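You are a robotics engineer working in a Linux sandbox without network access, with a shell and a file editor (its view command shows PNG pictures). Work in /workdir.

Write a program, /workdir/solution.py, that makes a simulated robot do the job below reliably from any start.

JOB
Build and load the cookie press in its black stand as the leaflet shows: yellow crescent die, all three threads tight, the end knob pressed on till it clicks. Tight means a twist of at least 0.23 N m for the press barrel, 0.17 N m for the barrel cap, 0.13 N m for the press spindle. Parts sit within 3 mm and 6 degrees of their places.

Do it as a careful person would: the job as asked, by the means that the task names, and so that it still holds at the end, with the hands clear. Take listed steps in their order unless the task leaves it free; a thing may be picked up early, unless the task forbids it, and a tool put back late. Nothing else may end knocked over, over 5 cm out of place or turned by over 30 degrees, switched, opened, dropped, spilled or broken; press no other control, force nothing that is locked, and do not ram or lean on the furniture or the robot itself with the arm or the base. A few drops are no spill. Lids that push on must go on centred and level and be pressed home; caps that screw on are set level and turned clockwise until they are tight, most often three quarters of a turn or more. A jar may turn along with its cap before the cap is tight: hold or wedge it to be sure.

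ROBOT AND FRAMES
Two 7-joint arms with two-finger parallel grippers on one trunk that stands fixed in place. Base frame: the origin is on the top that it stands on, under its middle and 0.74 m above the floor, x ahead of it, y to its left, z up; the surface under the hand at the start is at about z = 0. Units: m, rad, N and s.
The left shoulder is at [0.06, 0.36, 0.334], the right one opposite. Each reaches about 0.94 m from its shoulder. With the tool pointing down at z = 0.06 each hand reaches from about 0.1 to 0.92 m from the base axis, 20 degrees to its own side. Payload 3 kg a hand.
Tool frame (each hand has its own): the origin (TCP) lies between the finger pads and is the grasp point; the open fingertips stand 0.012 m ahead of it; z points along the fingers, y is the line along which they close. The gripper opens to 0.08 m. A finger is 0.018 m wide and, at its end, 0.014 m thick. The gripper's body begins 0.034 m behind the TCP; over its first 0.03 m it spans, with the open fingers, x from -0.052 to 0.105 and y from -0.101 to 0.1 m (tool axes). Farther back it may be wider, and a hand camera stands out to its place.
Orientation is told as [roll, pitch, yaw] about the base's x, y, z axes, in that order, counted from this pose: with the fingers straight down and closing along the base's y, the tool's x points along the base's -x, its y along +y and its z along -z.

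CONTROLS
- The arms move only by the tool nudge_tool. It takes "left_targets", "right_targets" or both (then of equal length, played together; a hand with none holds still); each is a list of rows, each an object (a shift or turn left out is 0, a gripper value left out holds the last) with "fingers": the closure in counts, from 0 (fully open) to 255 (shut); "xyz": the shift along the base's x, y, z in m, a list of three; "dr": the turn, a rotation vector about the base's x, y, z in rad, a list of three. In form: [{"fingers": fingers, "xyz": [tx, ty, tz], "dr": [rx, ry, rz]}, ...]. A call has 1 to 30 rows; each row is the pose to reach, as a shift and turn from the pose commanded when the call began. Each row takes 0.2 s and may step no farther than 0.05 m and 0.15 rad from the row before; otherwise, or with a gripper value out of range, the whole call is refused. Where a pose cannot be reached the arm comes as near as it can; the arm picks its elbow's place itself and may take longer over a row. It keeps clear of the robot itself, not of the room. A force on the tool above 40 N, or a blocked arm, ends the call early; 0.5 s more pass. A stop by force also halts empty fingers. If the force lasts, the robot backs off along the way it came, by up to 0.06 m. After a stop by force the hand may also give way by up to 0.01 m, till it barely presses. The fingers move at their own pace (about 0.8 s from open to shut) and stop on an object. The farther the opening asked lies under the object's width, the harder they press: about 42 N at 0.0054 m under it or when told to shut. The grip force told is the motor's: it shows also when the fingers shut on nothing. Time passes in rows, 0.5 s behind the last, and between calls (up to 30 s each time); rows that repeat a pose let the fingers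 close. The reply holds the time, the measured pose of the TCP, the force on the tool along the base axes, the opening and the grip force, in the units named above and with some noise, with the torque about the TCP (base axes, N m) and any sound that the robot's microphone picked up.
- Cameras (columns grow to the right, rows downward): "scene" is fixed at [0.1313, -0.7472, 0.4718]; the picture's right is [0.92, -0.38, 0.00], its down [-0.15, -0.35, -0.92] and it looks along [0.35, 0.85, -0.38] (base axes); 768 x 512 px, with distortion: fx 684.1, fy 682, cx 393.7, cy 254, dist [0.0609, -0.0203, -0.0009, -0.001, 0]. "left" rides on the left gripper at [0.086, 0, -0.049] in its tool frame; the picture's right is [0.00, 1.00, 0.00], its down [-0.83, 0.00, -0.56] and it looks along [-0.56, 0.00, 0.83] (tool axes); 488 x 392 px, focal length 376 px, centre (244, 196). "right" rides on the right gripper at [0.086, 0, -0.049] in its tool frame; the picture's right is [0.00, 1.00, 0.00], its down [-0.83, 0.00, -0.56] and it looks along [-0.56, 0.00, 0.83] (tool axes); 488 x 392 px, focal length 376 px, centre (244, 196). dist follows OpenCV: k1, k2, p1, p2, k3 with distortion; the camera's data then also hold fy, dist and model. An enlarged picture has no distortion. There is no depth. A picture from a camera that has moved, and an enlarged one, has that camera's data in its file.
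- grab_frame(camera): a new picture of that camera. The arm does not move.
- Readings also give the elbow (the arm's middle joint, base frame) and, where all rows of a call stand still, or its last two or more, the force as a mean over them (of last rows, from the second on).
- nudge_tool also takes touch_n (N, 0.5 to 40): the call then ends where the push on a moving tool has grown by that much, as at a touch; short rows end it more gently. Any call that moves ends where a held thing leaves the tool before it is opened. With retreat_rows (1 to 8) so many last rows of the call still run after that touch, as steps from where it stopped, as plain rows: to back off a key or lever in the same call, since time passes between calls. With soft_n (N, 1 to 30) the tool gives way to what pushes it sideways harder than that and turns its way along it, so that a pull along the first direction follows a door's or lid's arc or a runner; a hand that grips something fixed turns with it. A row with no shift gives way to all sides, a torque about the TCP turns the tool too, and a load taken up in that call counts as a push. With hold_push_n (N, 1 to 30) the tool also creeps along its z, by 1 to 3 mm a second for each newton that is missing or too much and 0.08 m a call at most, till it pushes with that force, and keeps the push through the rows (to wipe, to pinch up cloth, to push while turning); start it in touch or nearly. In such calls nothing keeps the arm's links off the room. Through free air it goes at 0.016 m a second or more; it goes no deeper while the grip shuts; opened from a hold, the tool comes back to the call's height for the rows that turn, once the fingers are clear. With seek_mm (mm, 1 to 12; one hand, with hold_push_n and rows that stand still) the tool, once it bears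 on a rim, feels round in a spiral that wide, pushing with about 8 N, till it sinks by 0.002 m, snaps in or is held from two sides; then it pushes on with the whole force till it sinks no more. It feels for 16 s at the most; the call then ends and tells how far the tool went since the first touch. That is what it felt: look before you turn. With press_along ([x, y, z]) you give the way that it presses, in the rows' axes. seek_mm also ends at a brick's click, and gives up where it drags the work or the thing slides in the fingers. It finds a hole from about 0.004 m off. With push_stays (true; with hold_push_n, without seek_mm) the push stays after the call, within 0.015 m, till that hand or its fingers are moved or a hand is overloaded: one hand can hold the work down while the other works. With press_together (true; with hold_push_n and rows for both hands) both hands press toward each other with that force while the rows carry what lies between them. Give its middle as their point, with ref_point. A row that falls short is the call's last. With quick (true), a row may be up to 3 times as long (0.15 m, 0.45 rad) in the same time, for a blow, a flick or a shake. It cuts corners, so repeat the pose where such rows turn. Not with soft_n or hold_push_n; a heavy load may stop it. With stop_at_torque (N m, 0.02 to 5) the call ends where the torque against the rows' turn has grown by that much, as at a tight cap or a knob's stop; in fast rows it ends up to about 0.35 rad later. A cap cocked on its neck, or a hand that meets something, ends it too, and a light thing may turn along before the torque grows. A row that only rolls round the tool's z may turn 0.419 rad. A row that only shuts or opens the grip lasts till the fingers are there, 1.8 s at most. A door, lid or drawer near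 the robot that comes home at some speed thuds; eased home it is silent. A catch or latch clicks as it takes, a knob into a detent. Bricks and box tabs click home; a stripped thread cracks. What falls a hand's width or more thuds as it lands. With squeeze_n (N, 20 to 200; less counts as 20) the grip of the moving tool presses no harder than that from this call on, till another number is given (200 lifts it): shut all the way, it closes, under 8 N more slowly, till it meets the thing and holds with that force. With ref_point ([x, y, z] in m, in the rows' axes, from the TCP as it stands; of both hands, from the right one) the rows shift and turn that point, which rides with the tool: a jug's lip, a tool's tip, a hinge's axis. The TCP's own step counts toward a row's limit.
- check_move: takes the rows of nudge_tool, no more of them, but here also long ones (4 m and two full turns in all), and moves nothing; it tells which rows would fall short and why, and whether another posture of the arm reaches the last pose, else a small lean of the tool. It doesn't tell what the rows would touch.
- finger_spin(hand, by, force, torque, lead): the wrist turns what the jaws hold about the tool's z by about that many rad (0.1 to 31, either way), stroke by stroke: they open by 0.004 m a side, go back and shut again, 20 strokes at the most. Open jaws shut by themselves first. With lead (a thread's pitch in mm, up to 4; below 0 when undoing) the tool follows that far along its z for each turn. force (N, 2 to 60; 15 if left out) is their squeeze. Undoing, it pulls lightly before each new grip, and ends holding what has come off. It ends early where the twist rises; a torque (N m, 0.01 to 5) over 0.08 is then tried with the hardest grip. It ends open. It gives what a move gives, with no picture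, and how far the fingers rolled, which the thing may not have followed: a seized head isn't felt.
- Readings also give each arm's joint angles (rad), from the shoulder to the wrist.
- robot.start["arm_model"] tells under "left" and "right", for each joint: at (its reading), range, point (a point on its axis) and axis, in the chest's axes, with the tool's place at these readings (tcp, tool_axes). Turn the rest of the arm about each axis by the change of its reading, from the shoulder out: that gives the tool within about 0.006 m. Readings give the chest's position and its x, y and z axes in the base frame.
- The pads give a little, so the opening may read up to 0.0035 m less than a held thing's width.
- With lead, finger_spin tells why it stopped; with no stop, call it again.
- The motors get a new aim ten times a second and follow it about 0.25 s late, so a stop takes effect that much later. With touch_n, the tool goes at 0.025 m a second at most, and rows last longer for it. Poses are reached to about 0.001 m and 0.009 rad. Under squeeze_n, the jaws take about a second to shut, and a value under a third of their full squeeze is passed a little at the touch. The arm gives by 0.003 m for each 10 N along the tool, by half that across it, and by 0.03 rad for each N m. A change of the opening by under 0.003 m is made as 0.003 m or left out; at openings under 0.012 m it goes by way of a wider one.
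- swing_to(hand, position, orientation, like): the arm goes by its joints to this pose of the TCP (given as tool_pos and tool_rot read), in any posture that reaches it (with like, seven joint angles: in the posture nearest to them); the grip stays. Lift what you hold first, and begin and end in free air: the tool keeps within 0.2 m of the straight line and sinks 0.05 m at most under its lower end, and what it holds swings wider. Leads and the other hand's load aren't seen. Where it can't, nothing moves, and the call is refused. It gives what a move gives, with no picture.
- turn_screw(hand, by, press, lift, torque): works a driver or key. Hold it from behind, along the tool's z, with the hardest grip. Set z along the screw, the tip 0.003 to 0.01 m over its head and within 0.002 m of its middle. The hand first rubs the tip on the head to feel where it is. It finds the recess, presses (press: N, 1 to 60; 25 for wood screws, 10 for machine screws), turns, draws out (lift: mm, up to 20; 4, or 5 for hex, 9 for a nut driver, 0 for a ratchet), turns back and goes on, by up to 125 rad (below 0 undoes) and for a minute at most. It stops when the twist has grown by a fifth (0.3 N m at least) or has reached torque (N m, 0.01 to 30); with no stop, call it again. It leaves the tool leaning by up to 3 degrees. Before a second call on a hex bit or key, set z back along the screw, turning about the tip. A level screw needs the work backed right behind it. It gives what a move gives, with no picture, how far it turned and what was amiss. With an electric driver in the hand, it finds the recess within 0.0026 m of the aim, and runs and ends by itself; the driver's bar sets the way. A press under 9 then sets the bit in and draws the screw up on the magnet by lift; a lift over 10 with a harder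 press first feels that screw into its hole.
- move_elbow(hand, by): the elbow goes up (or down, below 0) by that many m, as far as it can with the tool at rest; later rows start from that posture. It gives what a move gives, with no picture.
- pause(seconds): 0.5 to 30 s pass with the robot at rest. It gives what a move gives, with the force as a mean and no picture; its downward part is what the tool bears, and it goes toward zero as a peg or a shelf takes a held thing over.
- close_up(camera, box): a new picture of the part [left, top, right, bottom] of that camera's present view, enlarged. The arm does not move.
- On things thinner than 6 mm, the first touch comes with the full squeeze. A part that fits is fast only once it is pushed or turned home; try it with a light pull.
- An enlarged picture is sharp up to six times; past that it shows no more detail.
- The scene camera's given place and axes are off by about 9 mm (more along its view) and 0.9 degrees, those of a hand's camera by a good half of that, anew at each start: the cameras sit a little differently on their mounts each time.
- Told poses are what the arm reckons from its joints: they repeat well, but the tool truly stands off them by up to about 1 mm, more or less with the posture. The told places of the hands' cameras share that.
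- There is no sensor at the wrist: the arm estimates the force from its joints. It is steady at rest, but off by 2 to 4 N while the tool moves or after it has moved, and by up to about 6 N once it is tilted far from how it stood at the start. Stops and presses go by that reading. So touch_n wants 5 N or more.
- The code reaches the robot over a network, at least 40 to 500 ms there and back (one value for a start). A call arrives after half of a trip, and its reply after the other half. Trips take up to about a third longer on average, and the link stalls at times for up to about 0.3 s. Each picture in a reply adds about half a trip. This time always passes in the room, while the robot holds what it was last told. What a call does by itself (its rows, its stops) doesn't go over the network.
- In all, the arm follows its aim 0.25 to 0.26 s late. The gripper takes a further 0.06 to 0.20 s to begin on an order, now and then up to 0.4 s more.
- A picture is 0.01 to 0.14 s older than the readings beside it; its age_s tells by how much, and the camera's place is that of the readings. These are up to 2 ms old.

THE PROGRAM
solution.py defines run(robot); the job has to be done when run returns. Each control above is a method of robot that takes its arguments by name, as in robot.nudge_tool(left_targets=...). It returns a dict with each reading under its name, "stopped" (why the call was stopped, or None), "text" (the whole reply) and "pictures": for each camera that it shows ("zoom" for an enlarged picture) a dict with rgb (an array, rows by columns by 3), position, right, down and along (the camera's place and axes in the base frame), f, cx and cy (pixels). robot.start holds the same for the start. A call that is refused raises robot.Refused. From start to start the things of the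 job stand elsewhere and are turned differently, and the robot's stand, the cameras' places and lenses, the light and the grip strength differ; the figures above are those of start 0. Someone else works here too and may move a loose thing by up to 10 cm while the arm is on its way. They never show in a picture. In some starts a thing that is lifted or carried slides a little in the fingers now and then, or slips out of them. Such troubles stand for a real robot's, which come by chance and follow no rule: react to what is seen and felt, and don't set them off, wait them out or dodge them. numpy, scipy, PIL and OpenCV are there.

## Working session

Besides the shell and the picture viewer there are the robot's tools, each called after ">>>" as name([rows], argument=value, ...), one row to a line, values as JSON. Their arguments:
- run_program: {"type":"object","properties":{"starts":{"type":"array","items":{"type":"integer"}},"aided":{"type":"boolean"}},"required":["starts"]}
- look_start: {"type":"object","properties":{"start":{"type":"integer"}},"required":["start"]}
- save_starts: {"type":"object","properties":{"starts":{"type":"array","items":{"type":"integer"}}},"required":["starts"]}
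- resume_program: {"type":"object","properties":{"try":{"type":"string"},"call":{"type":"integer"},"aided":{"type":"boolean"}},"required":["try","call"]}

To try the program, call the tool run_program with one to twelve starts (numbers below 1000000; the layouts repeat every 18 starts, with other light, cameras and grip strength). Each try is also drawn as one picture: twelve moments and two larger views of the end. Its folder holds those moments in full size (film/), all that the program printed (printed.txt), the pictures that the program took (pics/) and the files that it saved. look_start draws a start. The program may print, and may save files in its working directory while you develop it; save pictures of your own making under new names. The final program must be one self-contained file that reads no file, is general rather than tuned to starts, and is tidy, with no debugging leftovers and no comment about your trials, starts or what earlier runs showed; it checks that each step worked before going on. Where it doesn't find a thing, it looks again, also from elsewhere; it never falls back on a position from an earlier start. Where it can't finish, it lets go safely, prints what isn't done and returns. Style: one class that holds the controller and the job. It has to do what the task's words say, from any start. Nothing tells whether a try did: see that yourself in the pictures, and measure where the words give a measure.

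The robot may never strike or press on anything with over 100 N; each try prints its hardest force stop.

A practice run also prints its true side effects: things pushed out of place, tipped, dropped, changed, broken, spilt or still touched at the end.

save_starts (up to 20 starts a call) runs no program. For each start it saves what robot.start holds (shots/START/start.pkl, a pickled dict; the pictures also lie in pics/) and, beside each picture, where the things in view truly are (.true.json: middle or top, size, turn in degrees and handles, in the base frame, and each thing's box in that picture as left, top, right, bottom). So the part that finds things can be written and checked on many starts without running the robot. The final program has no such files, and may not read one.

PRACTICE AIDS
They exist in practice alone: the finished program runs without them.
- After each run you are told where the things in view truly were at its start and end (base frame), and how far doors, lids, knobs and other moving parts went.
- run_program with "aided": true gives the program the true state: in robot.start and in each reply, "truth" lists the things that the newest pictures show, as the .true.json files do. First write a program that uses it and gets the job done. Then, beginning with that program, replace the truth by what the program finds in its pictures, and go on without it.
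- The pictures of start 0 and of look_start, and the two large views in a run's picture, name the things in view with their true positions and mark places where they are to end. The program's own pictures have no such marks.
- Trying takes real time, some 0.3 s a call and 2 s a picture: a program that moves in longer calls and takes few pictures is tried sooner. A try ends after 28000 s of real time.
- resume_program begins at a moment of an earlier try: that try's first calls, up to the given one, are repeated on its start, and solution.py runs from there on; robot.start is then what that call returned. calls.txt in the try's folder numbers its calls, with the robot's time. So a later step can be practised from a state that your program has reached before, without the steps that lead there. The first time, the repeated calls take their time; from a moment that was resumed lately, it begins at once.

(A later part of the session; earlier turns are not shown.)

```bash
cd /workdir; cat dev/src/60_grasp.py dev/src/70_job.py; cat dev/exp/log.py dev/exp/trace.py
```

```text
    # Taking parts and putting them down

    def seats(self, name):
        """The poses of a part in the finished press, for each way round that it fits."""
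        if name == 'ring':
            yaws = np.pi / 6 + np.arange(6) * np.pi / 3
        elif name == 'handle':
            yaws = yaw_of(self.where['spindle']) - yaw_of(self.stand) + np.arange(6) * np.pi / 3
        else:
            yaws = np.arange(12) * np.pi / 6
        return np.array([self.stand @ spin(yaw) @ rise(PARTS[name]['seat']) for yaw in yaws])

    def seatings(self, name, grip, width):
        """The tool poses that bring a held part to the press, each with the free one to which it is then lowered."""
        shape, hold = PARTS[name], np.linalg.inv(grip)
        if tilt_of(hold @ DOWN) > shape['slant'] + .15:
            return []
        fingertips = placed(hold, finger_corners(width).reshape(-1, 3))[:, 2].min()
        lowest = shape.get('rest', shape['entry'] + .0015 - fingertips)
        seats = self.seats(name) @ rise(-shape['seat'])
        ends = seats @ rise(lowest) @ hold
        free = self.hand_gap(ends, hand_balls(width + PLAY), [name]) > -.0005
        return list(zip((seats @ rise(shape['entry'] + .03) @ hold)[free], ends[free]))

    def put_downs(self, name, grip, width):
        """Tool poses that set a held part down at the origin, and their costs: the more upright it ends, the less."""
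        balls, options = hand_balls(width + PLAY), []
        steady = {'spindle': 0, 'barrel': .2, 'dough': .2}.get(name, .55)  # it rights itself from so far
        for tip in np.arange(-18, 19) * np.pi / 18:
            tool = pitch(np.arctan2(grip[0, 2], -grip[2, 2]) + tip) @ DOWN
            tool = rise(-underside_of(name, tool @ grip)) @ tool
            off = np.abs(tilt_of(tool @ grip) - np.array([0, np.pi / 2, np.pi]))
            cost = np.where(off < (steady, .36, steady), (0, 20, 40) + 8 * off, np.inf).min()
            if np.isfinite(cost) and (placed(tool, balls[:, :3])[:, 2] - balls[:, 3]).min() > -.001:
                options.append((cost + tilt_of(tool @ DOWN), tool))
        return sorted(options, key=lambda option: option[0])

    def grasps(self, name):
        """Ways to take a part: a cost, the tool's pose, the part's pose in it, its width, and if it can go straight in."""
        shape, rests = PARTS[name], [self.where[name]]
        if shape.get('reversible') and tilt_of(rests[0]) > 1:
            rests.append(reversed_pose(name, rests[0]))
        options = []
        for pose, (rank, (site, width)), depth, slant in itertools.product(
                rests, enumerate(shape['grips']), (.007, .0095), np.arange(-16, 17) * np.pi / 18):
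            yaws = {0: np.arctan2(pose[2, 1], pose[2, 0]) + np.arange(24) * np.pi / 12,
                    4: (0, np.pi), 6: np.pi / 6 + np.arange(6) * np.pi / 3}[shape['solid'][0][3]]
            tools = np.array([pose @ spin(yaw) for yaw in yaws]) @ rise(site) @ pitch(slant) @ DOWN @ rise(-depth)
            tools, balls = tools[tilt_of(tools @ DOWN) < 1.2], hand_balls(width + PLAY)
            if not len(tools) or (distance(shape['solid'], pose, placed(tools[0], balls[:, :3])) - balls[:, 3]).min() < .003:
                continue
            gaps = np.min([self.gap(placed(tools @ rise(-back), balls[:, :3]), [name]) for back in (0, .012, .03, .06)],
                          axis=0) - balls[:, 3]
            costs = (.4 * (np.maximum(1 - gaps / .008, 0) ** 2).sum(1) + 5000 * np.maximum(-gaps.min(1) - .0005, 0)
                     + 1.5 * rank + 600 * (depth - .007) + 2 * tilt_of(tools @ DOWN))
            for failed in self.failed:
                costs += 10 * (np.abs(tools - failed).max((1, 2)) < .3)
            downs = self.put_downs(name, np.linalg.inv(tools[0]) @ pose, width)
            for cost, tool in zip(costs[gaps.min(1) > -.006], tools[gaps.min(1) > -.006]):
                grip = np.linalg.inv(tool) @ pose
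                if abs(slant) <= shape['slant'] + .06:
                    options.append((cost + 5 * abs(slant), tool, grip, width, True))
                if downs:
                    options.append((cost + 14 + downs[0][0], tool, grip, width, False))
        return sorted(options, key=lambda option: option[0])

    def approach(self, name):
        """Takes a hand to the best grasp that it can make, but 6 cm short. Returns the hand and the grasp."""
        options = self.grasps(name)
        for first in range(0, min(len(options), 1200), 150):
            batch, choices = options[first:first + 150], []
            tools = np.array([option[1] for option in batch])
            for hand in SIDE:
                joints, cost = self.postures(hand, tools @ rise(-.06))
                there, strain = self.inverse(hand, tools, joints, ease=0)
                strain[self.arm_gap(hand, there) < 0] = np.inf
                cost = (cost + strain + self.inverse(hand, rise(.06) @ tools, there, ease=0)[1]) / 2
                choices += zip(cost + [option[0] for option in batch], itertools.repeat(hand), joints, batch)
            for cost, hand, joints, (_, tool, grip, width, direct) in sorted(choices, key=lambda choice: choice[0])[:25]:
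                overs = [over for over, _ in self.seatings(name, grip, width)] if direct else []
                if np.isinf(cost) or direct and (not overs or self.postures(hand, overs)[1].min() > 15):
                    continue
                self.park(*set(SIDE) - {hand})
                self.open_to(hand, width + PLAY)
                if self.travel(hand, joints):
                    return hand, tool, grip, width, direct
        raise RuntimeError(f'the {name} cannot be reached')

    def pick(self, name):
        """Takes a part and lifts it. Tells whether it can go straight into the press."""
        shape = PARTS[name]
        hand, tool, grip, width, direct = self.approach(name)
        for back in (.05, .025):  # it may have been moved meanwhile
            self.settle(hand, tool @ rise(-back))
            middle = middle_of(name, self.where[name])
            pose, found = self.fit(shape, self.where[name], [self.picture(hand, middle, .14)], (.004, .003, .002, .0012),
                                   (.002, .002, .0004, .01, .01, .02), frame(middle))
            if found.mean() < (.22 if shape.get('clear') else .35):
                raise RuntimeError(f'the {name} is no longer where it was')
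            self.where[name], tool = pose, pose @ np.linalg.inv(grip)
        self.settle(hand, tool @ rise(-.025))
        if self.glide(hand, tool, step=.005, touch_n=7) and np.linalg.norm((self.tool(hand) - tool)[:3, 3]) > .003:
            self.failed.append(tool)
            raise RuntimeError(f'the fingers met something on their way to the {name}')
        self.grip(hand, name, width)
        tool = self.tool(hand)
        grip = np.linalg.inv(tool) @ self.where.pop(name)
        self.held, self.width = (hand, name, centred(name, grip)), width
        if not self.holding():
            self.where[name] = pose
            self.failed.append(tool)
            raise RuntimeError(f'the fingers missed the {name}')
        ways = [[rise(far) @ tool for far in (.015, .03, .06)], [tool @ rise(-far) for far in (.015, .03, .06)]]
        up, back = (self.hand_gap(np.array(way), self.balls(hand)).min() for way in ways)
        stopped = self.glide(hand, ways[bool(up < min(back, 0) and tilt_of(pose) > 1)][-1], step=.008)
        if stopped or not self.holding():
            raise RuntimeError(f'the {name} did not come up: {stopped}')
        return direct

    def grip(self, hand, name, width):
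        """Closes the fingers on a part: on soft dough only a little past its width."""
        if PARTS[name].get('soft'):
            self.open_to(hand, width - .0045)
        else:
            self.open_to(hand, 0, squeeze_n=40 if name == 'knob' else 30)

    def holding(self):
        """Tells whether the part taken is still between the fingers."""
        hand, name, _ = self.held
        self.call('pause', seconds=.5)
        if PARTS[name].get('soft'):
            return self.now[hand + '_grip_force'] > .8
        return -.0045 < self.now[hand + '_opening'] - self.width < .003

    def check_grip(self):
        """Looks how the held part sits in the fingers, since it may have slid."""
        hand, name, grip = self.held
        if not self.holding():
            raise RuntimeError(f'the {name} has slipped out')
        tool = self.tool(hand)
        view = self.picture(hand, middle_of(name, tool @ grip), height_of(PARTS[name]) + .07)
        fits = [self.fit(PARTS[name], tool @ frame((0, 0, slide), (0, tip, 0)) @ grip, [view], (.004, .003, .002, .0012, .0008),
                         (.001, .0003, .002, .01, .04, .01), tool) for slide in (0, .005) for tip in (0, -.1, .1)]
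        pose, found = max(fits, key=lambda fit: fit[1].mean())
        if found.mean() > fits[0][1].mean() + .02 or found.mean() > .25:
            self.held = hand, name, np.linalg.inv(tool) @ pose

    def let_go(self, hand, width):
        """Opens the fingers a little and backs away."""
        self.open_to(hand, width + PLAY)
        self.held = None
        self.glide(hand, self.tool(hand) @ rise(-.05), step=.008)

    def put_down(self):
        """Sets the held part on a free spot, as nearly upright as the hand can."""
        hand, name, grip = self.held
        spots = np.array(self.spots)
        room = np.min([self.gap(spots + (0, 0, height)) - height for height in (.02, .05)], axis=0)
        around = spots[:, None] + np.c_[placed(np.array([spin(yaw) for yaw in np.arange(8) * np.pi / 4]),
                                               np.array([[.06, 0, .02]]))[:, 0]]
        cost = (np.hypot(*(spots - self.stand[:3, 3] - (0, 0, 0))[:, :2].T) * 10 + 4 * np.abs(spots[:, 0] - .3)
                - 200 * self.gap(around).min(1).clip(None, .02) + 100 * (room < -.003)
                + 100 * (np.hypot(*(spots - self.stand[:3, 3])[:, :2].T) < .13))
        chosen = []
        for index in np.argsort(cost):
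            if len(chosen) < 6 and all(np.linalg.norm(spots[index] - spots[other]) > .05 for other in chosen):
                chosen.append(index)
        for _, tool in self.put_downs(name, grip, self.width)[:5]:
            under = frame(-middle_of(name, tool @ grip) * (1, 1, 0)) @ tool
            goals = np.array([frame(spots[index], (0, 0, yaw)) @ under for index in chosen for yaw in np.arange(12) * np.pi / 6])
            balls = hand_balls(self.width + PLAY)
            blocked = np.minimum(self.hand_gap(goals, balls) + .002, self.hand_gap(goals @ rise(-.05), balls) - .01) < 0
            extra = np.repeat(cost[chosen], 12) + self.postures(hand, goals)[1] + np.where(blocked, np.inf, 0)
            choice = self.reach(rise(.04) @ goals, extra, [hand])
            if choice:
                break
        else:
            raise RuntimeError(f'there is no room to put the {name} down')
        goal = goals[choice[1]]
        self.check_grip()
        grip = self.held[2]
        goal = rise(underside_of(name, goal @ self.held[2]) * -1 + spots[chosen[choice[1] // 12]][2]) @ goal
        self.settle(hand, rise(.012) @ goal)
        self.glide(hand, rise(-(.0005 if PARTS[name].get('soft') else .006)) @ goal, step=.002, touch_n=5)
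        self.where[name] = self.tool(hand) @ grip
        self.let_go(hand, self.width)

    # The job

    def insert(self):
        """Lowers the held part into the press by touch. Tells whether the hand could get there."""
        hand, name, grip = self.held
        shape = PARTS[name]
        overs = [over for over, _ in self.seatings(name, grip, self.width)]
        choice = overs and self.reach(overs, hands=[hand])
        if not choice:
            return False
        self.settle(hand, rise(-.018) @ overs[choice[1]])
        self.check_grip()
        ends = [end for _, end in self.seatings(name, self.held[2], self.width)]
        if not ends:
            return False
        end = min(ends, key=lambda end: np.linalg.norm(turn_between(self.tool(hand), end)))
        height = (end @ self.held[2])[2, 3]
        self.settle(hand, rise(shape['entry'] + .006 - height) @ end)
        if name == 'handle':  # first over the pin, then onto the hexagon
            pass
        self.glide(hand, rise(-.004 * ('rest' in shape)) @ end, step=.002, touch_n=6)
        short = self.tool(hand)[2, 3] - end[2, 3]
        if short > .002:
            self.press(hand, 10, seek_mm=4)
            short = self.tool(hand)[2, 3] - end[2, 3]
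        if not self.holding() or short > .003:
            raise RuntimeError(f'the {name} did not go in')
        self.where[name] = min(self.seats(name), key=lambda seat: np.linalg.norm(
            turn_between(seat, self.tool(hand) @ self.held[2])))
        if name == 'knob':
            self.fastened = 'snap' in self.press(hand, 20)['text']
        elif 'twist' in shape and tilt_of(self.tool(hand) @ DOWN) < .05:
            self.screw(hand, name)
        self.let_go(hand, self.width)
        return True

    def press(self, hand, force, **options):
        """Pushes straight down."""
        return self.call('nudge_tool', **{hand + '_targets': [{}] * 10}, hold_push_n=force,
                         press_along=[0, 0, -1], **options)

    def screw(self, hand, name):
        """Turns the part between the fingers until it is tight."""
        self.held = None
        for _ in range(4):
            text = self.call('finger_spin', hand=hand, by=31, force=25, torque=PARTS[name]['twist'], lead=2)['text']
            self.fastened = 'rose to the torque' in text
            if self.fastened or 'hold nothing' in text:
                return

    def fasten(self, name):
        """Comes down on a part that sits loose in the press, and screws or presses it home."""
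        shape, (site, width) = PARTS[name], PARTS[name]['grips'][0]
        height = self.where[name][2, 3] + (height_of(shape) + .012 if name == 'knob' else site + .007)
        goals = np.array([self.stand @ spin(yaw) @ rise(height) @ DOWN for yaw in np.arange(12) * np.pi / 6])
        choice = self.reach(rise(.06) @ goals)
        if not choice:
            raise RuntimeError('the press cannot be reached')
        hand, goal = choice[0], goals[choice[1]]
        if name == 'knob':
            self.open_to(hand, 0)
            self.settle(hand, rise(.006) @ goal)
            self.glide(hand, rise(-.004) @ goal, step=.002, touch_n=6)
            self.press(hand, 30)
            self.fastened = True
        else:
            self.open_to(hand, width + 2 * PLAY)
            self.settle(hand, rise(.04) @ goal)
            if not self.glide(hand, goal, step=.004, touch_n=7):
                self.screw(hand, name)
        self.let_go(hand, width)

    def recover(self):
        """After a mishap: puts down what is still held, and gets the hands into free air."""
        if self.held and self.holding():
            self.glide(self.held[0], rise(.05) @ self.tool(self.held[0]), step=.008)
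            self.put_down()
        self.held = None
        for hand in SIDE:
            if self.hand_gap(self.tool(hand)[None], self.balls(hand))[0] < .02:
                self.open_to(hand, self.now[hand + '_opening'] + .006)
                self.glide(hand, self.tool(hand) @ rise(-.05), step=.008)

    def mount_part(self, name):
        """Looks at a part and takes the next step with it, over and over, until it is home."""
        shape = PARTS[name]
        needs_fastening = 'twist' in shape or name == 'knob'
        self.fastened, self.failed = False, []
        for _ in range(10):
            try:
                self.find(name)
                pose = self.where[name]
                aside = np.hypot(*(middle_of(name, pose) - self.stand[:3, 3])[:2])
                above = pose[2, 3] - shape['seat']
                if aside < .003 and abs(above) < .003 and tilt_of(pose) < .1 and self.fastened >= needs_fastening:
                    self.done.append(name)
                    return
                if needs_fastening and aside < .008 and tilt_of(pose) < .15 and -.003 < above < shape['rest'] - shape['seat'] + .003:
                    self.fasten(name)
                else:
                    self.fastened = False
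                    if not (self.pick(name) and self.insert()):
                        self.put_down()
            except (RuntimeError, self.robot.Refused) as trouble:
                print(trouble)
                self.recover()
        raise RuntimeError(f'the {name} could not be fitted')

    def run(self):
        try:
            self.set_up()
            for name in PARTS:
                self.mount_part(name)
        except (RuntimeError, self.robot.Refused) as trouble:
            print(f'Not done: {", ".join(name for name in PARTS if name not in self.done)} ({trouble})')
        for hand in SIDE:
            self.park(hand)


def run(robot):
    CookiePress(robot).run()

import pickle, time
_log=open('log.txt','w')
def log(*a): _log.write(' '.join(str(np.round(x,4)) if isinstance(x,(np.ndarray,float)) else str(x) for x in a)+'\n'); _log.flush()
class Rec:
    """records all replies without pixels"""
    def __init__(s, robot):
        s._r=robot; s.start=robot.start; s.Refused=robot.Refused; s._f=open('replies.pkl','wb'); s.R=[]; s.TR={}; s._put('start',{},robot.start); s.n=0
    def _put(s,n,k,r):
        if isinstance(r,dict):
            s.TR.update({t['name']:t for t in r.get('truth',[])})
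            r=dict(r); r['pictures']={c:{a:b for a,b in p.items() if a!='rgb'} for c,p in r.get('pictures',{}).items()}
        s.R.append(n); pickle.dump((n,k,r),s._f); s._f.flush()
    def __getattr__(s,n):
        def f(**k):
            try: r=getattr(s._r,n)(**k)
            except s.Refused as e:
                s._put(n,k,str(e)); log('REFUSED',n,str(e)[:200]); raise
            s.n+=1; s.last=r; s._put(n,k,r); return r
        return f

import traceback
_N={'ring':'nose ring','die':'crescent die','barrel':'press barrel','dough':'dough log','piston':'press piston','cap':'barrel cap','spindle':'press spindle','handle':'cross handle','knob':'end knob'}
def _p(T): return '[%.4f %.4f %.4f t%.1f y%.1f]'%(*T[:3,3],np.degrees(min(tilt_of(T),tilt_of(T@DOWN))),np.degrees(yaw_of(T)))
def _tr(s,n):
    t=s.robot.TR.get(_N[n]); return 'true %s t%s y%s'%(t['centre'],t.get('tilt'),t.get('yaw')) if t else ''
def _w(s,n): return '%s mid %s t%.1f y%.1f %s'%(n,middle_of(n,s.where[n]).round(4),np.degrees(tilt_of(s.where[n])),np.degrees(yaw_of(s.where[n])),_tr(s,n)) if n in s.where else n+' unknown '+_tr(s,n)
def _g(g): return '[%.1f %.1f %.1f | %.1f %.1f %.1f]'%(*(g[:3,3]*1e3),*np.degrees(g[:2,2]),np.degrees(yaw_of(g@DOWN)))
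def _hook(name,after):
    f=getattr(CookiePress,name)
    def g(s,*a,**k):
        t=time.process_time(); r=f(s,*a,**k); m=after(s,r,*a,**k)
        if m: log('%4d %4.0f'%(len(s.robot.R)-1,s.now['clock']),name,m,'(%.0fs)'%(time.process_time()-t) if time.process_time()-t>3 else '')
        return r
    setattr(CookiePress,name,g)
_hook('calibrate',lambda s,r,h,*a:h+' '+(_p(r) if r is not None else 'None'))
_hook('map_table',lambda s,r,v:'%d views; missing %s; leaflets %s'%(len(v),[n for n in PARTS if n not in s.where],[_p(f) for f in s.leaflets]))
_hook('study',lambda s,r,n:_w(s,n)+' share %.2f'%s._sh)
_hook('approach',lambda s,r,n:'%s tool %s grip %s direct %s'%(r[0],_p(r[1]),_g(r[2]),r[4]))
_hook('pick',lambda s,r,n:'open %.4f force %.1f grip %s'%(s.now[s.held[0]+'_opening'],s.now[s.held[0]+'_grip_force'],_g(s.held[2])))
_hook('check_grip',lambda s,r:_g(s.held[2])+' mid %s '%middle_of(s.held[1],s.tool(s.held[0])@s.held[2]).round(4)+_tr(s,s.held[1])+' share %.2f'%s._sh)
_hook('glide',lambda s,r,h,goal,step=0,**k:'%s goal %s at %s %s F%s'%(h,_p(goal),_p(s.tool(h)),(r or '')[-40:],s.now[h+'_wrist_force']) if r or k else '')
_hook('press',lambda s,r,h,f,**k:'%s at %s %s'%(k,_p(s.tool(h)),_txt(r)))
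_hook('put_down',lambda s,r:'done')
_hook('travel',lambda s,r,h,q:'' if r else 'no way '+h)
_hook('call',lambda s,r,c,**k:_p(s.tool(k['hand']))+' '+_txt(r) if c=='finger_spin' else '')
def _txt(r): return ' / '.join(l for l in r['text'].split('\n') if not any(l.strip().startswith(w) for w in ('left','right','clock','chest')))[:420]
_fit=CookiePress.fit
def _fit2(s,shape,pose,views,reaches,*a):
    r=_fit(s,shape,pose,views,reaches,*a); s._all=getattr(s,'_all',[])+[r[1].mean()]
    if a and len(reaches)==4: log('          last look: shift',((r[0]-pose)[:3,3]*1e3).round(1),'share %.2f'%r[1].mean())
    return r
CookiePress.fit=_fit2
def _sh(s): v=max(getattr(s,'_all',[]) or [0]); s._all=[]; return v
CookiePress._sh=property(_sh)
_pic=CookiePress.picture
def _pic2(s,*a): s._all=[]; return _pic(s,*a)
CookiePress.picture=_pic2
_print=print
def print(*a): log('   !!!',*a); _print(*a)
def run(robot):
    try: CookiePress(Rec(robot)).run()
    except Exception: log(traceback.format_exc()); raise
```

```bash
cd /workdir; cat dev/src/30_vision.py dev/src/35_fit.py dev/src/40_map.py
```

```text
    # Pictures

    def picture(self, hand, target=None, size=None):
        """A picture of a hand's camera; with a target, enlarged to so wide a field round it."""
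        if target is None:
            shot = self.robot.grab_frame(camera=hand)['pictures'][hand]
        else:
            x, y, depth = (target - placed(self.tool(hand), LENS[None])[0]) @ (self.tool(hand) @ EYE)[:3, :3]
            half = np.minimum(FOCAL * size / depth / 2 * VIEW / VIEW[1], VIEW / 2)
            middle = np.clip(VIEW / 2 + FOCAL * np.array([x, y]) / depth, half, VIEW - half)
            box = [int(round(edge)) for edge in (*(middle - half), *(middle + half))]
            shot = self.robot.close_up(camera=hand, box=box)['pictures']['zoom']
        axes = Rotation.from_matrix(np.c_[shot['right'], shot['down'], shot['along']]).as_rotvec()
        view = {'hand': hand, 'told': frame(shot['position'], axes), 'rgb': np.asarray(shot['rgb']),
                'lens': np.array([[shot['f'], 0, shot['cx'] - .5], [0, shot['f'], shot['cy'] - .5], [0, 0, 1]]),
                'tool': self.tool(hand), 'opening': self.now[hand + '_opening']}
        clear = np.ones(view['rgb'].shape[:2], np.uint8)
        for finger in placed(view['tool'], finger_corners(view['opening'])):
            cv2.fillConvexPoly(clear, cv2.convexHull(np.int32(self.project(view, finger))), 0)
        view['clear'] = cv2.erode(clear, np.ones((9, 9))) > 0
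        view['contrast'] = np.float32(view['rgb'] @ np.array([[.33, .33, .33], [1, -1, 0], [0, 1, -1]]).T)
        view['contrast'][~view['clear']] = np.nan
        return view

    def camera(self, view):
        return view['told'] @ self.mount[view['hand']]

    def project(self, view, points):
        camera = self.camera(view)
        rays = (points - camera[:3, 3]) @ camera[:3, :3] @ view['lens'].T
        return rays[..., :2] / np.maximum(rays[..., 2:], 1e-6)

    def from_above(self, view, image, corner, cell, shape):
        """An image of a view, laid on a level grid (x down, y across) that starts at a corner."""
        camera = self.camera(view)
        onto = view['lens'] @ camera[:3, :3].T @ np.c_[(0, cell, 0), (cell, 0, 0), corner - camera[:3, 3]]
        return cv2.warpPerspective(image, onto, tuple(shape[::-1]), flags=cv2.INTER_LINEAR | cv2.WARP_INVERSE_MAP)

    def match_stand(self, view, corner, cell, shape, half):
        """A view's brightness on a grid, and how well the stand's plate with its screws fits at each place."""
        offsets = np.abs(np.mgrid[-half:half + 1, -half:half + 1]) * cell
        plate = np.float32(offsets.max(0) > .042) + .7 * np.float32(np.hypot(*(offsets - SCREWS[0, 0])) < .004)
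        grey = self.from_above(view, np.float32(view['rgb']).mean(2), corner, cell, shape)
        return grey, np.pad(cv2.matchTemplate(grey, plate, cv2.TM_CCOEFF_NORMED), half)

    def find_stand(self, views):
        corner = np.array([0, -.5, SCREWS[0, 2]])
        score = sum(np.maximum(self.match_stand(view, corner, .002, (300, 500), 24)[1] - .5, 0) for view in views)
        return np.r_[corner[:2] + .002 * np.array(ndimage.maximum_position(cv2.GaussianBlur(score, (0, 0), 3))), 0]

    def screw_heads(self, view, stand):
        """The screws of the stand that a view shows, as pairs of their number and their pixel."""
        cell, corner = .0003, stand + (-.069, -.069, SCREWS[0, 2])
        grey, score = self.match_stand(view, corner, cell, (460, 460), 132)
        middle = np.array(ndimage.maximum_position(score))
        heads = []
        for number, screw in enumerate(SCREWS if score.max() > .4 else []):
            centre = middle + screw[:2] / cell
            patch = cv2.GaussianBlur(cv2.getRectSubPix(grey, (51, 51), centre[::-1].tolist()), (0, 0), 1)
            level = .65 * np.percentile(patch, 25) + .35 * np.median(patch[19:32, 19:32])
            labels, _ = ndimage.label(patch > level)
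            head = ndimage.binary_fill_holes(labels == labels[25, 25])
            if labels[25, 25] and .0033 < np.sqrt(head.sum() / np.pi) * cell < .0046:
                place = corner + np.r_[(centre - 25 + ndimage.center_of_mass(head)) * cell, 0]
                heads.append((number, self.project(view, place)))
        return heads

    def fit_mount(self, hand, views, stand):
        """Fits a camera's place on its hand, and the stand's pose, to the screws in some views."""
        sightings = [(view, *head) for view in views for head in self.screw_heads(view, stand)]

        def misses(values):
            self.mount[hand] = frame(values[:3], values[3:6])
            screws = placed(frame((*values[6:8], 0), (0, 0, values[8])), SCREWS)
            off = [(self.project(view, screws[number]) - pixel) / view['lens'][0, 0]
                   * np.linalg.norm(view['told'][:3, 3] - stand) for view, number, pixel in sightings]
            return np.r_[np.ravel(off), .02 * values[:3], .005 * values[3:6]] * 1000

        fit = least_squares(misses, np.r_[np.zeros(6), stand[:2], 0], loss='soft_l1', f_scale=.2, x_scale=.001)
        good = np.hypot(*misses(fit.x)[:-6].reshape(-1, 2).T) < .7
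        self.dbg = fit
        return frame((*fit.x[6:8], 0), (0, 0, fit.x[8])) if good.sum() >= 16 else None

    # Fitting shapes to pictures

    def edge_matches(self, view, shape, pose, reach):
        """Looks across each visible edge of a shape, as far as reach, for an edge in a picture.

        Returns the edges' points, the normals of the planes of sight on which they should lie,
        how far they are off these planes, and how distinct the edges found are.
        """
        eye = self.camera(view)[:3, 3]
        points, directions = visible_edges(shape, (eye - pose[:3, 3]) @ pose[:3, :3], .002)
        points, directions = placed(pose, points), directions @ pose[:3, :3].T
        if np.hypot(*(pose - self.stand)[:2, 3]) < .03:  # the press may hide some of it
            rays = points + (eye - points) * (.002 * np.arange(1, 14) ** 2)[:, None, None]
            for other in self.done:
                if not PARTS[other].get('clear'):
                    hidden = depth_in(PARTS[other], placed(np.linalg.inv(self.where[other]), rays)).min(0) < -.0005
                    points, directions, rays = points[~hidden], directions[~hidden], rays[:, ~hidden]
        if not len(points):
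            return points, points, np.zeros(0), np.zeros(0)
        normals = np.cross(directions, points - eye)
        normals /= np.linalg.norm(normals, axis=1, keepdims=True)
        pixel = np.linalg.norm(pose[:3, 3] - eye) / view['lens'][0, 0]
        step = max(pixel / 2, reach / 14)
        offsets = np.arange(-int(reach / step) - 5, int(reach / step) + 6) * step
        lines = points[:, None] + normals[:, None] * offsets[:, None]
        pixels = np.float32([self.project(view, lines + directions[:, None] * side) for side in (-.0005, .0005)])
        profiles = sum(cv2.remap(view['contrast'], row, None, cv2.INTER_LINEAR, borderValue=[np.nan] * 4)
                       for row in pixels) / 2
        slopes = ndimage.gaussian_filter1d(profiles, max(.8 * pixel / step, .7), axis=1, order=1)
        shown = np.isfinite(slopes).all((1, 2))
        slopes = np.linalg.norm(slopes, axis=2) / (profiles[..., 0].mean(1, keepdims=True) + 40)
        slopes = np.nan_to_num(slopes) * max(2.5 * pixel / step, 2)
        middle = slopes[:, 1:-1]
        peaks = (middle >= slopes[:, :-2]) & (middle > slopes[:, 2:])
        worth = peaks * middle / (middle + .1) * np.exp(-(offsets[1:-1] / reach) ** 2)
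        best = worth.argmax(1)
        before, peak, after = (slopes[np.arange(len(best)), best + shift] for shift in range(3))
        off = offsets[best + 1] + step * np.clip((after - before) / (4 * peak - 2 * before - 2 * after + 1e-9), -.5, .5)
        distinct = (worth.max(1) > 0) * peak ** 2 / (peak ** 2 + .04 ** 2)
        return points[shown], normals[shown], off[shown], distinct[shown]

    def fit(self, shape, pose, views, reaches, slack=(.01,) * 3 + (.3,) * 3, about=None):
        """Moves a shape from a pose until its edges lie on those of some views.

        The slack tells how far the pose may be off along and about the axes of the frame given,
        else those of the shape's middle. Returns the pose and how well each of its edge points was found.
        """
        about = pose @ rise(height_of(shape) / 2) if about is None else about
        start, moved = pose, np.zeros(6)
        for reach in reaches:
            points, normals, off, distinct = (np.concatenate(column) for column in
                                              zip(*(self.edge_matches(view, shape, pose, reach) for view in views)))
            if len(points) < 12:
                return pose, np.zeros(1)
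            rates = np.c_[normals @ about[:3, :3], np.cross(points - about[:3, 3], normals) @ about[:3, :3]]
            wanted, left = off + rates @ moved, off
            for spread in reach * np.array([1, .6, .4, .3]):
                weights = distinct / (1 + (left / spread) ** 2) ** 2 / (3 * spread) ** 2
                moved = np.linalg.solve(rates.T * weights @ rates + np.diag(np.array(slack) ** -2.),
                                        rates.T * weights @ wanted)
                left = wanted - rates @ moved
            pose = about @ frame(moved[:3], moved[3:]) @ np.linalg.inv(about) @ start
        return pose, distinct * np.exp(-(left / reaches[-1] * 2) ** 2)

    def best_fit(self, name, poses, views):
        """The pose of a part that close views bear out best, starting from each of some. None if there is none."""
        shape = PARTS[name]
        fits = [self.fit(shape, pose, views, (.006, .004, .003, .002, .0012, .0008)) for pose in poses]
        pose, found = max(fits, key=lambda fit: (fit[1] - .2).sum() * (underside_of(name, fit[0]) > -.005))
        if found.mean() < (.26 if shape.get('clear') else .4):
            return None
        return reversed_pose(name, pose) if shape.get('reversible') and pose[2, 2] < 0 else pose

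    # The map of the table

    def outline(self, view, bodies, margin):
        """The pixels of a view that some bodies cover, with a margin in pixels."""
        mask = np.zeros(view['clear'].shape, np.uint8)
        for prisms, pose in bodies:
            for prism in prisms:
                pixels = np.clip(self.project(view, placed(pose, corners_of([prism]))), -9999, 9999)
                cv2.fillConvexPoly(mask, cv2.convexHull(np.int32(np.round(pixels))), 1)
        return ndimage.distance_transform_edt(1 - mask) <= margin if mask.any() else mask > 0

    def layers(self, views, images, heights):
        """Lays an image of each view on the map at each height, and averages the views that see a cell."""
        images = [np.float32(np.dstack([image, view['clear']]) * view['clear'][..., None])
                  for view, image in zip(views, images)]
        for height in heights:
            total = np.zeros(GRID + images[0].shape[2:], np.float32)
            for view, image in zip(views, images):
                total += self.from_above(view, image, GRID_CORNER + (0, 0, height), CELL, GRID)
            yield total[..., :-1] / (total[..., -1:] + .5)

    def find_leaflets(self, views):
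        """The poses of the leaflets' feet, from the five lines that run up each of them."""
        def shifted(image, shift):
            return cv2.warpAffine(image, np.c_[np.eye(2), -shift[::-1] / CELL], GRID[::-1])

        lines = []
        for view in views:
            grey = cv2.GaussianBlur(np.log(np.float32(view['rgb']).mean(2) + 25), (0, 0), .7)
            lines.append(np.minimum(cv2.morphologyEx(grey, cv2.MORPH_BLACKHAT, np.ones((1, 7))) / .08, 1) - .25)
        heights, yaws, scores = np.arange(.015, .235, .012), np.radians(np.arange(-20, 21)), []
        stack = list(self.layers(views, lines, heights))
        for yaw in yaws:
            back, across = spin(yaw)[:2, :2].T
            slope = sum(shifted(layer, back * height * np.tan(LEAFLET_LEAN)) for layer, height in zip(stack, heights))
            scores.append(sum(shifted(slope, across * .101 * line) for line in range(-2, 3)) / 5 / len(heights))
        scores, feet = np.array(scores), []
        scores[:, :int((self.stand[0, 3] - GRID_CORNER[0]) / CELL)] = 0
        while scores.max() > .035:
            turn, x, y = ndimage.maximum_position(scores)
            feet.append(frame(GRID_CORNER + (x * CELL, y * CELL, 0), (0, 0, yaws[turn])))
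            scores[:, :, max(y - 200, 0):y + 200] = 0
        return feet

    def sort_colours(self, views):
        """Notes for each view where it shows each colour, wood, and anything but wood or table."""
        for hand in SIDE:
            own = [view for view in views if view['hand'] == hand]
            tones = [cv2.GaussianBlur(np.log(np.float32(view['rgb']) + 8), (0, 0), .8)
                     @ np.float32([[0, 1, 0], [1, -1, 0], [0, 1, -1]]).T for view in own]
            for view, tone in zip(own, tones):
                white = np.median(np.array(tones)[:, ::8, ::8, 1:], axis=(0, 1, 2))
                light, red, yellow = np.moveaxis(tone - (np.percentile(tone[..., 0], 75), *white), 2, 0)
                warm, strength = red + yellow + .15 * light, np.hypot(red, yellow)
                black = (light < -.6) & (warm < -.12) & (strength < .25)
                view['wood'] = (yellow > .08) & (red > .4 * yellow) & (red < 1.2 * yellow)
                view['things'] = ~view['wood'] & ((warm < -.07) | (strength > .2))
                view['colours'] = np.dstack([(red > .3) & (yellow < .6 * red),
                                             (yellow > .22) & (red > 0) & (red < .4 * yellow), black,
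                                             (strength < .25) & (light > -.55),
                                             (strength < .14) & (warm < -.04) & ~black])

    def chart(self, views):
        """The map's layers at each level: edges that face four ways, then the colours."""
        images = []
        for view in views:
            contrast = cv2.GaussianBlur(np.nan_to_num(view['contrast']), (0, 0), 1.1)
            right, down = self.camera(view)[0, :2] + 1j * self.camera(view)[1, :2]
            slopes = cv2.Sobel(contrast, -1, 1, 0) * right + cv2.Sobel(contrast, -1, 0, 1) * down
            squares = (slopes / (contrast[..., :1] + 40) / 8) ** 2
            edges = squares.sum(2) / (np.abs(squares).sum(2) + .012 ** 2)
            images.append(np.dstack([edges.real, edges.imag, view['colours'], view['things']]))
        levels = [np.int8(100 * np.dstack([layer[..., :2], -layer[..., :2], layer[..., 2:]]))
                  for layer in self.layers(views, images, np.arange(0, .136, LEVEL))]
        return np.moveaxis(levels, 3, 0).copy()

    def match_map(self, name, chart, corner, size):
        """For each way in which a part may rest, its pose over a corner cell and its scores from there on."""
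        for pose, sets in templates(name):
            for lift in (0, 3):
                shares = []
                for entries in sets:
                    total = np.zeros(size, np.int16)
                    for layer, level, x, y in (entries + (0, lift, *corner)).tolist():
                        total += chart[layer, level, x:x + size[0], y:y + size[1]]
                    shares.append(total / np.float32(100 * len(entries)))
                edges, inner, outer = shares
                scores = np.maximum(edges, 0) * (inner - 1.5 * outer)
                yield frame(GRID_CORNER + (*(CELL * np.array(corner)), LEVEL * lift)) @ pose, scores

    def guesses(self, name, chart):
        """Poses of a part that fit the map well, with their scores: a few unlike ones at each of the best places."""
        border = 40
        best = functools.reduce(np.maximum, (scores for _, scores in self.match_map(
            name, chart, (border, border), np.array(GRID) - 2 * border)))
        found, enough = [], .6 * best.max()
        for _ in range(4):
            x, y = ndimage.maximum_position(best)
            if best[x, y] <= enough:
                break
            best[max(x - 8, 0):x + 9, max(y - 8, 0):y + 9] = 0
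            near = [(scores.max(), frame((*np.multiply(ndimage.maximum_position(scores), CELL), 0)) @ pose)
                    for pose, scores in self.match_map(name, chart, (x + border - 5, y + border - 5), (11, 11))]
            unlike = []
            for score, pose in sorted(near, key=lambda guess: -guess[0]):
                if score > enough and all(pose[:3, 2] @ other[:3, 2] < .8 for _, other in unlike):
                    unlike.append((score, pose))
            found += unlike[:6]
        return found

    def locate(self, name, chart, views):
        """The likeliest pose of a loose part in the views of a survey, or None."""
        best, enough = None, .03
        for score, guess in self.guesses(name, chart):
            seeing = [view for view in views
                      if (np.abs(self.project(view, middle_of(name, guess)) - VIEW / 2) < VIEW / 2).all()]
            if seeing:
                pose, found = self.fit(PARTS[name], guess, seeing, (.005, .004, .003, .002, .0015))
                taken = any(distance(PARTS[other]['solid'], there, middle_of(name, pose)) < .002
                            for other, there in self.where.items())
                if score * found.mean() > enough and -.006 < underside_of(name, pose) < .03 and not taken:
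                    best, enough = pose, score * found.mean()
        return best

    def map_clutter(self, views):
        """Maps the boards and whatever stands where all views show something else than ground, and the free spots."""
        parts = [(PARTS[name]['solid'], pose) for name, pose in self.where.items()] + [(STAND, self.stand)]
        things = [view['things'] & ~self.outline(view, parts, 3) for view in views]
        ground = [np.dstack([view['wood'], ~view['wood'] & ~view['things']]) for view in views]
        wood, table = np.moveaxis(next(self.layers(views, ground, [BOARD])), 2, 0)
        filled, solid = [], np.zeros(GRID, bool)
        for top, layer in zip(TOPS, self.layers(views, things, TOPS - .004)):
            seen = ndimage.binary_opening(layer[..., 0] > .62)
            solid = seen if top < .025 else seen & ndimage.binary_dilation(solid)
            filled.append(solid)
        filled[0] = filled[0] | ndimage.binary_fill_holes(wood > .3)
        filled = np.uint8(np.logical_or.accumulate(filled[::-1])[::-1])
        self.clutter = CELL * np.dstack([np.minimum(cv2.distanceTransform(1 - level, cv2.DIST_L2, 5), 200)
                                         - cv2.distanceTransform(level, cv2.DIST_L2, 5) for level in filled])
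        self.spots = []
        for height, share in ((BOARD, wood), (0, table)):
            level = cv2.distanceTransform(np.uint8(share > .62), cv2.DIST_L2, 5) > .04 / CELL
            self.spots += [GRID_CORNER + (*(cell * 8 * CELL), height) for cell in np.argwhere(level[::8, ::8])]

    def map_table(self, views):
        """Finds the loose parts, the larger ones first, and then maps the rest."""
        printed = [([(.018, .31, (.001, .21), 4)], foot @ pitch(LEAFLET_LEAN)) for foot in self.leaflets]
        for view in views:
            view['clear'] &= ~self.outline(view, printed, 0)
        self.sort_colours(views)
        chart = self.chart(views)
        self.where = {name: self.where[name] for name in self.done}
        for name in ('ring', 'cap', 'die', 'dough', 'handle', 'piston', 'barrel', 'spindle', 'knob'):
            pose = None if name in self.done else self.locate(name, chart, views)
            if pose is not None:
                self.where[name] = pose
        self.map_clutter(views)
```

>>> run_program(starts=[3,7,0,2], aided=true)

```text
start 3: the program ran to its end; ended at 2185 s after 1349 calls; force stops 0; side effects: press dough on the floor; press dough broken; picture: runs/018_start3/film.png
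truly, at the start (base frame, m): nose ring middle [0.344, 0.008, 0.01], turned 130.0 degrees; crescent die middle [0.185, 0.13, 0.018], turned -94.0 degrees; dough log middle [0.31, 0.143, 0.034], turned 176.0 degrees; press piston middle [0.255, -0.417, 0.024], turned -9.0 degrees; cross handle middle [0.281, -0.156, 0.015], turned 149.0 degrees; press barrel middle [0.275, 0.209, 0.056], turned -94.0 degrees; barrel cap middle [0.171, -0.182, 0.02], turned -85.0 degrees; press spindle middle [0.31, -0.36, 0.063], turned -90.0 degrees; end knob middle [0.365, -0.184, 0.012], turned -173.0 degrees; cookie press leaflet middle [0.523, 0.025, 0.133], turned -84.0 degrees; spindle board middle [0.27, -0.275, 0.019], turned -90.0 degrees
truly, at the end (base frame, m): nose ring middle [0.28, -0.071, 0.016], turned 90.0 degrees; crescent die middle [0.281, -0.072, 0.011], turned -141.0 degrees; dough log middle [0.554, -1.124, -0.724], turned -153.0 degrees; press piston middle [0.255, -0.417, 0.024], turned -9.0 degrees; cross handle middle [0.281, -0.156, 0.015], turned 149.0 degrees; press barrel middle [0.28, -0.071, 0.06], turned -129.0 degrees; barrel cap middle [0.171, -0.182, 0.02], turned -85.0 degrees; press spindle middle [0.31, -0.36, 0.063], turned -90.0 degrees; end knob middle [0.365, -0.184, 0.012], turned -173.0 degrees
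the barrel did not come up: stopped in row 6 (right hand): the held thing left the tool; the commanded pose is now the measured one
the fingers missed the dough
the dough has slipped out
the dough was not found
the dough was not found
the dough was not found
the fingers met something on their way to the dough
the dough was not found
the dough was not found
the dough was not found
the dough was not found
Not done: dough, piston, cap, spindle, handle, knob (the dough could not be fitted)

start 7: the program ran to its end; ended at 1027 s after 556 calls; force stops 0; side effects: none; picture: runs/018_start7/film.png
truly, at the start (base frame, m): nose ring middle [0.373, 0.123, 0.018], turned -27.0 degrees; crescent die middle [0.268, 0.217, 0.018], turned -98.0 degrees; dough log middle [0.443, 0.201, 0.017], turned 82.0 degrees; press piston middle [0.303, -0.085, 0.024], turned 95.0 degrees; cross handle middle [0.244, -0.268, 0.015], turned 64.0 degrees; press barrel middle [0.365, 0.289, 0.056], turned -98.0 degrees; barrel cap middle [0.401, -0.15, 0.023], turned 58.0 degrees; press spindle middle [0.36, -0.31, 0.063], turned -90.0 degrees; end knob middle [0.219, -0.167, 0.009], turned -179.0 degrees; cookie press leaflet middle [0.598, 0.065, 0.133], turned -84.0 degrees; spindle board middle [0.32, -0.225, 0.019], turned -90.0 degrees; thumb nut middle [0.46, 0.37, 0.008], turned -90.0 degrees; die board middle [0.313, 0.211, 0.008], turned -98.0 degrees; upper bearing block middle [0.393, 0.405, 0.019], turned -90.0 degrees; dough chute middle [0.47, 0.48, 0.017], turned -90.0 degrees
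truly, at the end (base frame, m): nose ring middle [0.33, -0.02, 0.016], turned -31.0 degrees; dough log middle [0.332, -0.02, 0.039], turned -32.0 degrees; press piston middle [0.33, -0.02, 0.085], turned 49.0 degrees; cross handle middle [0.33, -0.02, 0.198], turned 119.0 degrees; press barrel middle [0.33, -0.02, 0.06], turned -121.0 degrees; barrel cap middle [0.33, -0.02, 0.112], turned 41.0 degrees; press spindle middle [0.33, -0.02, 0.16], turned 179.0 degrees; end knob middle [0.33, -0.02, 0.214], turned -152.0 degrees; plain roller middle [0.356, 0.929, 0.036], turned -90.0 degrees; handwheel roller middle [0.266, 0.92, 0.036], turned -90.0 degrees; dough chute middle [0.47, 0.86, 0.017], turned -90.0 degrees; roller rest middle [0.31, 0.935, 0.02], turned -90.0 degrees
the fingers met something on their way to the die
the piston did not come up: stopped in row 6 (left hand): the held thing left the tool; the commanded pose is now the measured one

start 0: the program crashed; ended at 568 s after 339 calls; force stops 0; side effects: press dough broken; press dough is still touched; picture: runs/018_start0/film.png
truly, at the start (base frame, m): nose ring middle [0.386, 0.198, 0.017], turned -91.0 degrees; crescent die middle [0.236, 0.268, 0.018], turned -80.0 degrees; dough log middle [0.337, 0.276, 0.034], turned -172.0 degrees; press piston middle [0.286, 0.015, 0.024], turned -31.0 degrees; cross handle middle [0.224, -0.14, 0.012], turned -108.0 degrees; press barrel middle [0.327, 0.362, 0.033], turned -59.0 degrees; barrel cap middle [0.362, -0.007, 0.023], turned 114.0 degrees; press spindle middle [0.36, -0.21, 0.063], turned -90.0 degrees; end knob middle [0.415, -0.22, 0.012], turned -83.0 degrees; cookie press leaflet middle [0.574, 0.05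, 0.133], turned -81.0 degrees; thumb nut middle [0.46, 0.47, 0.008], turned -90.0 degrees; upper bearing block middle [0.393, 0.505, 0.019], turned -90.0 degrees; dough chute middle [0.47, 0.58, 0.017], turned -90.0 degrees
truly, at the end (base frame, m): nose ring middle [0.33, 0.08, 0.016], turned -89.0 degrees; crescent die middle [0.33, 0.079, 0.011], turned -25.0 degrees; dough log middle [0.337, 0.276, 0.084], turned -172.0 degrees; press piston middle [0.286, 0.015, 0.024], turned -31.0 degrees; cross handle middle [0.224, -0.14, 0.012], turned -108.0 degrees; press barrel middle [0.33, 0.08, 0.061], turned -120.0 degrees; barrel cap middle [0.362, -0.007, 0.023], turned 114.0 degrees; press spindle middle [0.36, -0.21, 0.063], turned -90.0 degrees; end knob middle [0.415, -0.22, 0.012], turned -82.0 degrees; die board middle [0.281, 0.276, 0.008], turned -80.0 degrees; flower die middle [0.251, 0.184, 0.018], turned -80.0 degrees; star die middle [0.222, 0.352, 0.018], turned -80.0 degrees; middle bearing block middle [0.325, 0.505, 0.021], turned -90.0 degrees; thumb nut middle [0.46, 0.471, 0.008], turned -90.0 degrees; upper bearing block middle [0.393, 0.505, 0.019], turned -90.0 degrees; middle bearing block middle [0.325, 0.575, 0.021], turned -90.0 degrees
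the fingers missed the dough
the fingers missed the dough
Not done: dough, piston, cap, spindle, handle, knob (there is no room to put the dough down)
Traceback (most recent call last):
  File "solution.py", line 1284, in run
    try: CookiePress(Rec(robot)).run()
         ~~~~~~~~~~~~~~~~~~~~~~~~~~~^^
  File "solution.py", line 1218, in run
    self.park(hand)
    ~~~~~~~~~^^^^^^
  File "solution.py", line 495, in park
    raise RuntimeError(f'the {hand} arm finds no way aside')
RuntimeError: the right arm finds no way aside

start 2: the program ran to its end; ended at 1068 s after 542 calls; force stops 0; side effects: none; picture: runs/018_start2/film.png
truly, at the start (base frame, m): nose ring middle [0.381, 0.237, 0.018], turned 143.0 degrees; crescent die middle [0.243, 0.293, 0.018], turned -74.0 degrees; dough log middle [0.3, 0.331, 0.034], turned 92.0 degrees; press piston middle [0.308, -0.245, 0.028], turned -141.0 degrees; cross handle middle [0.237, -0.067, 0.013], turned 37.0 degrees; press barrel middle [0.337, 0.416, 0.031], turned -52.0 degrees; barrel cap middle [0.417, -0.071, 0.023], turned 107.0 degrees; press spindle middle [0.377, -0.219, 0.063], turned -88.0 degrees; end knob middle [0.313, -0.136, 0.017], turned -68.0 degrees; cookie press leaflet middle [0.599, 0.027, 0.133], turned -87.0 degrees; thumb nut middle [0.46, 0.47, 0.008], turned -90.0 degrees; upper bearing block middle [0.393, 0.505, 0.019], turned -90.0 degrees; spindle board middle [0.335, -0.135, 0.019], turned -88.0 degrees; die board middle [0.287, 0.306, 0.008], turned -74.0 degrees; star die middle [0.22, 0.375, 0.018], turned -74.0 degrees; flower die middle [0.267, 0.211, 0.018], turned -74.0 degrees
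truly, at the end (base frame, m): nose ring middle [0.33, 0.08, 0.016], turned 148.0 degrees; crescent die middle [0.33, 0.08, 0.011], turned -95.0 degrees; dough log middle [0.33, 0.081, 0.039], turned 57.0 degrees; cross handle middle [0.33, 0.079, 0.198], turned 89.0 degrees; press barrel middle [0.33, 0.08, 0.06], turned -83.0 degrees; barrel cap middle [0.33, 0.08, 0.112], turned 100.0 degrees; press spindle middle [0.33, 0.08, 0.16], turned -150.0 degrees; end knob middle [0.33, 0.08, 0.214], turned -56.0 degrees
the fingers missed the die
```

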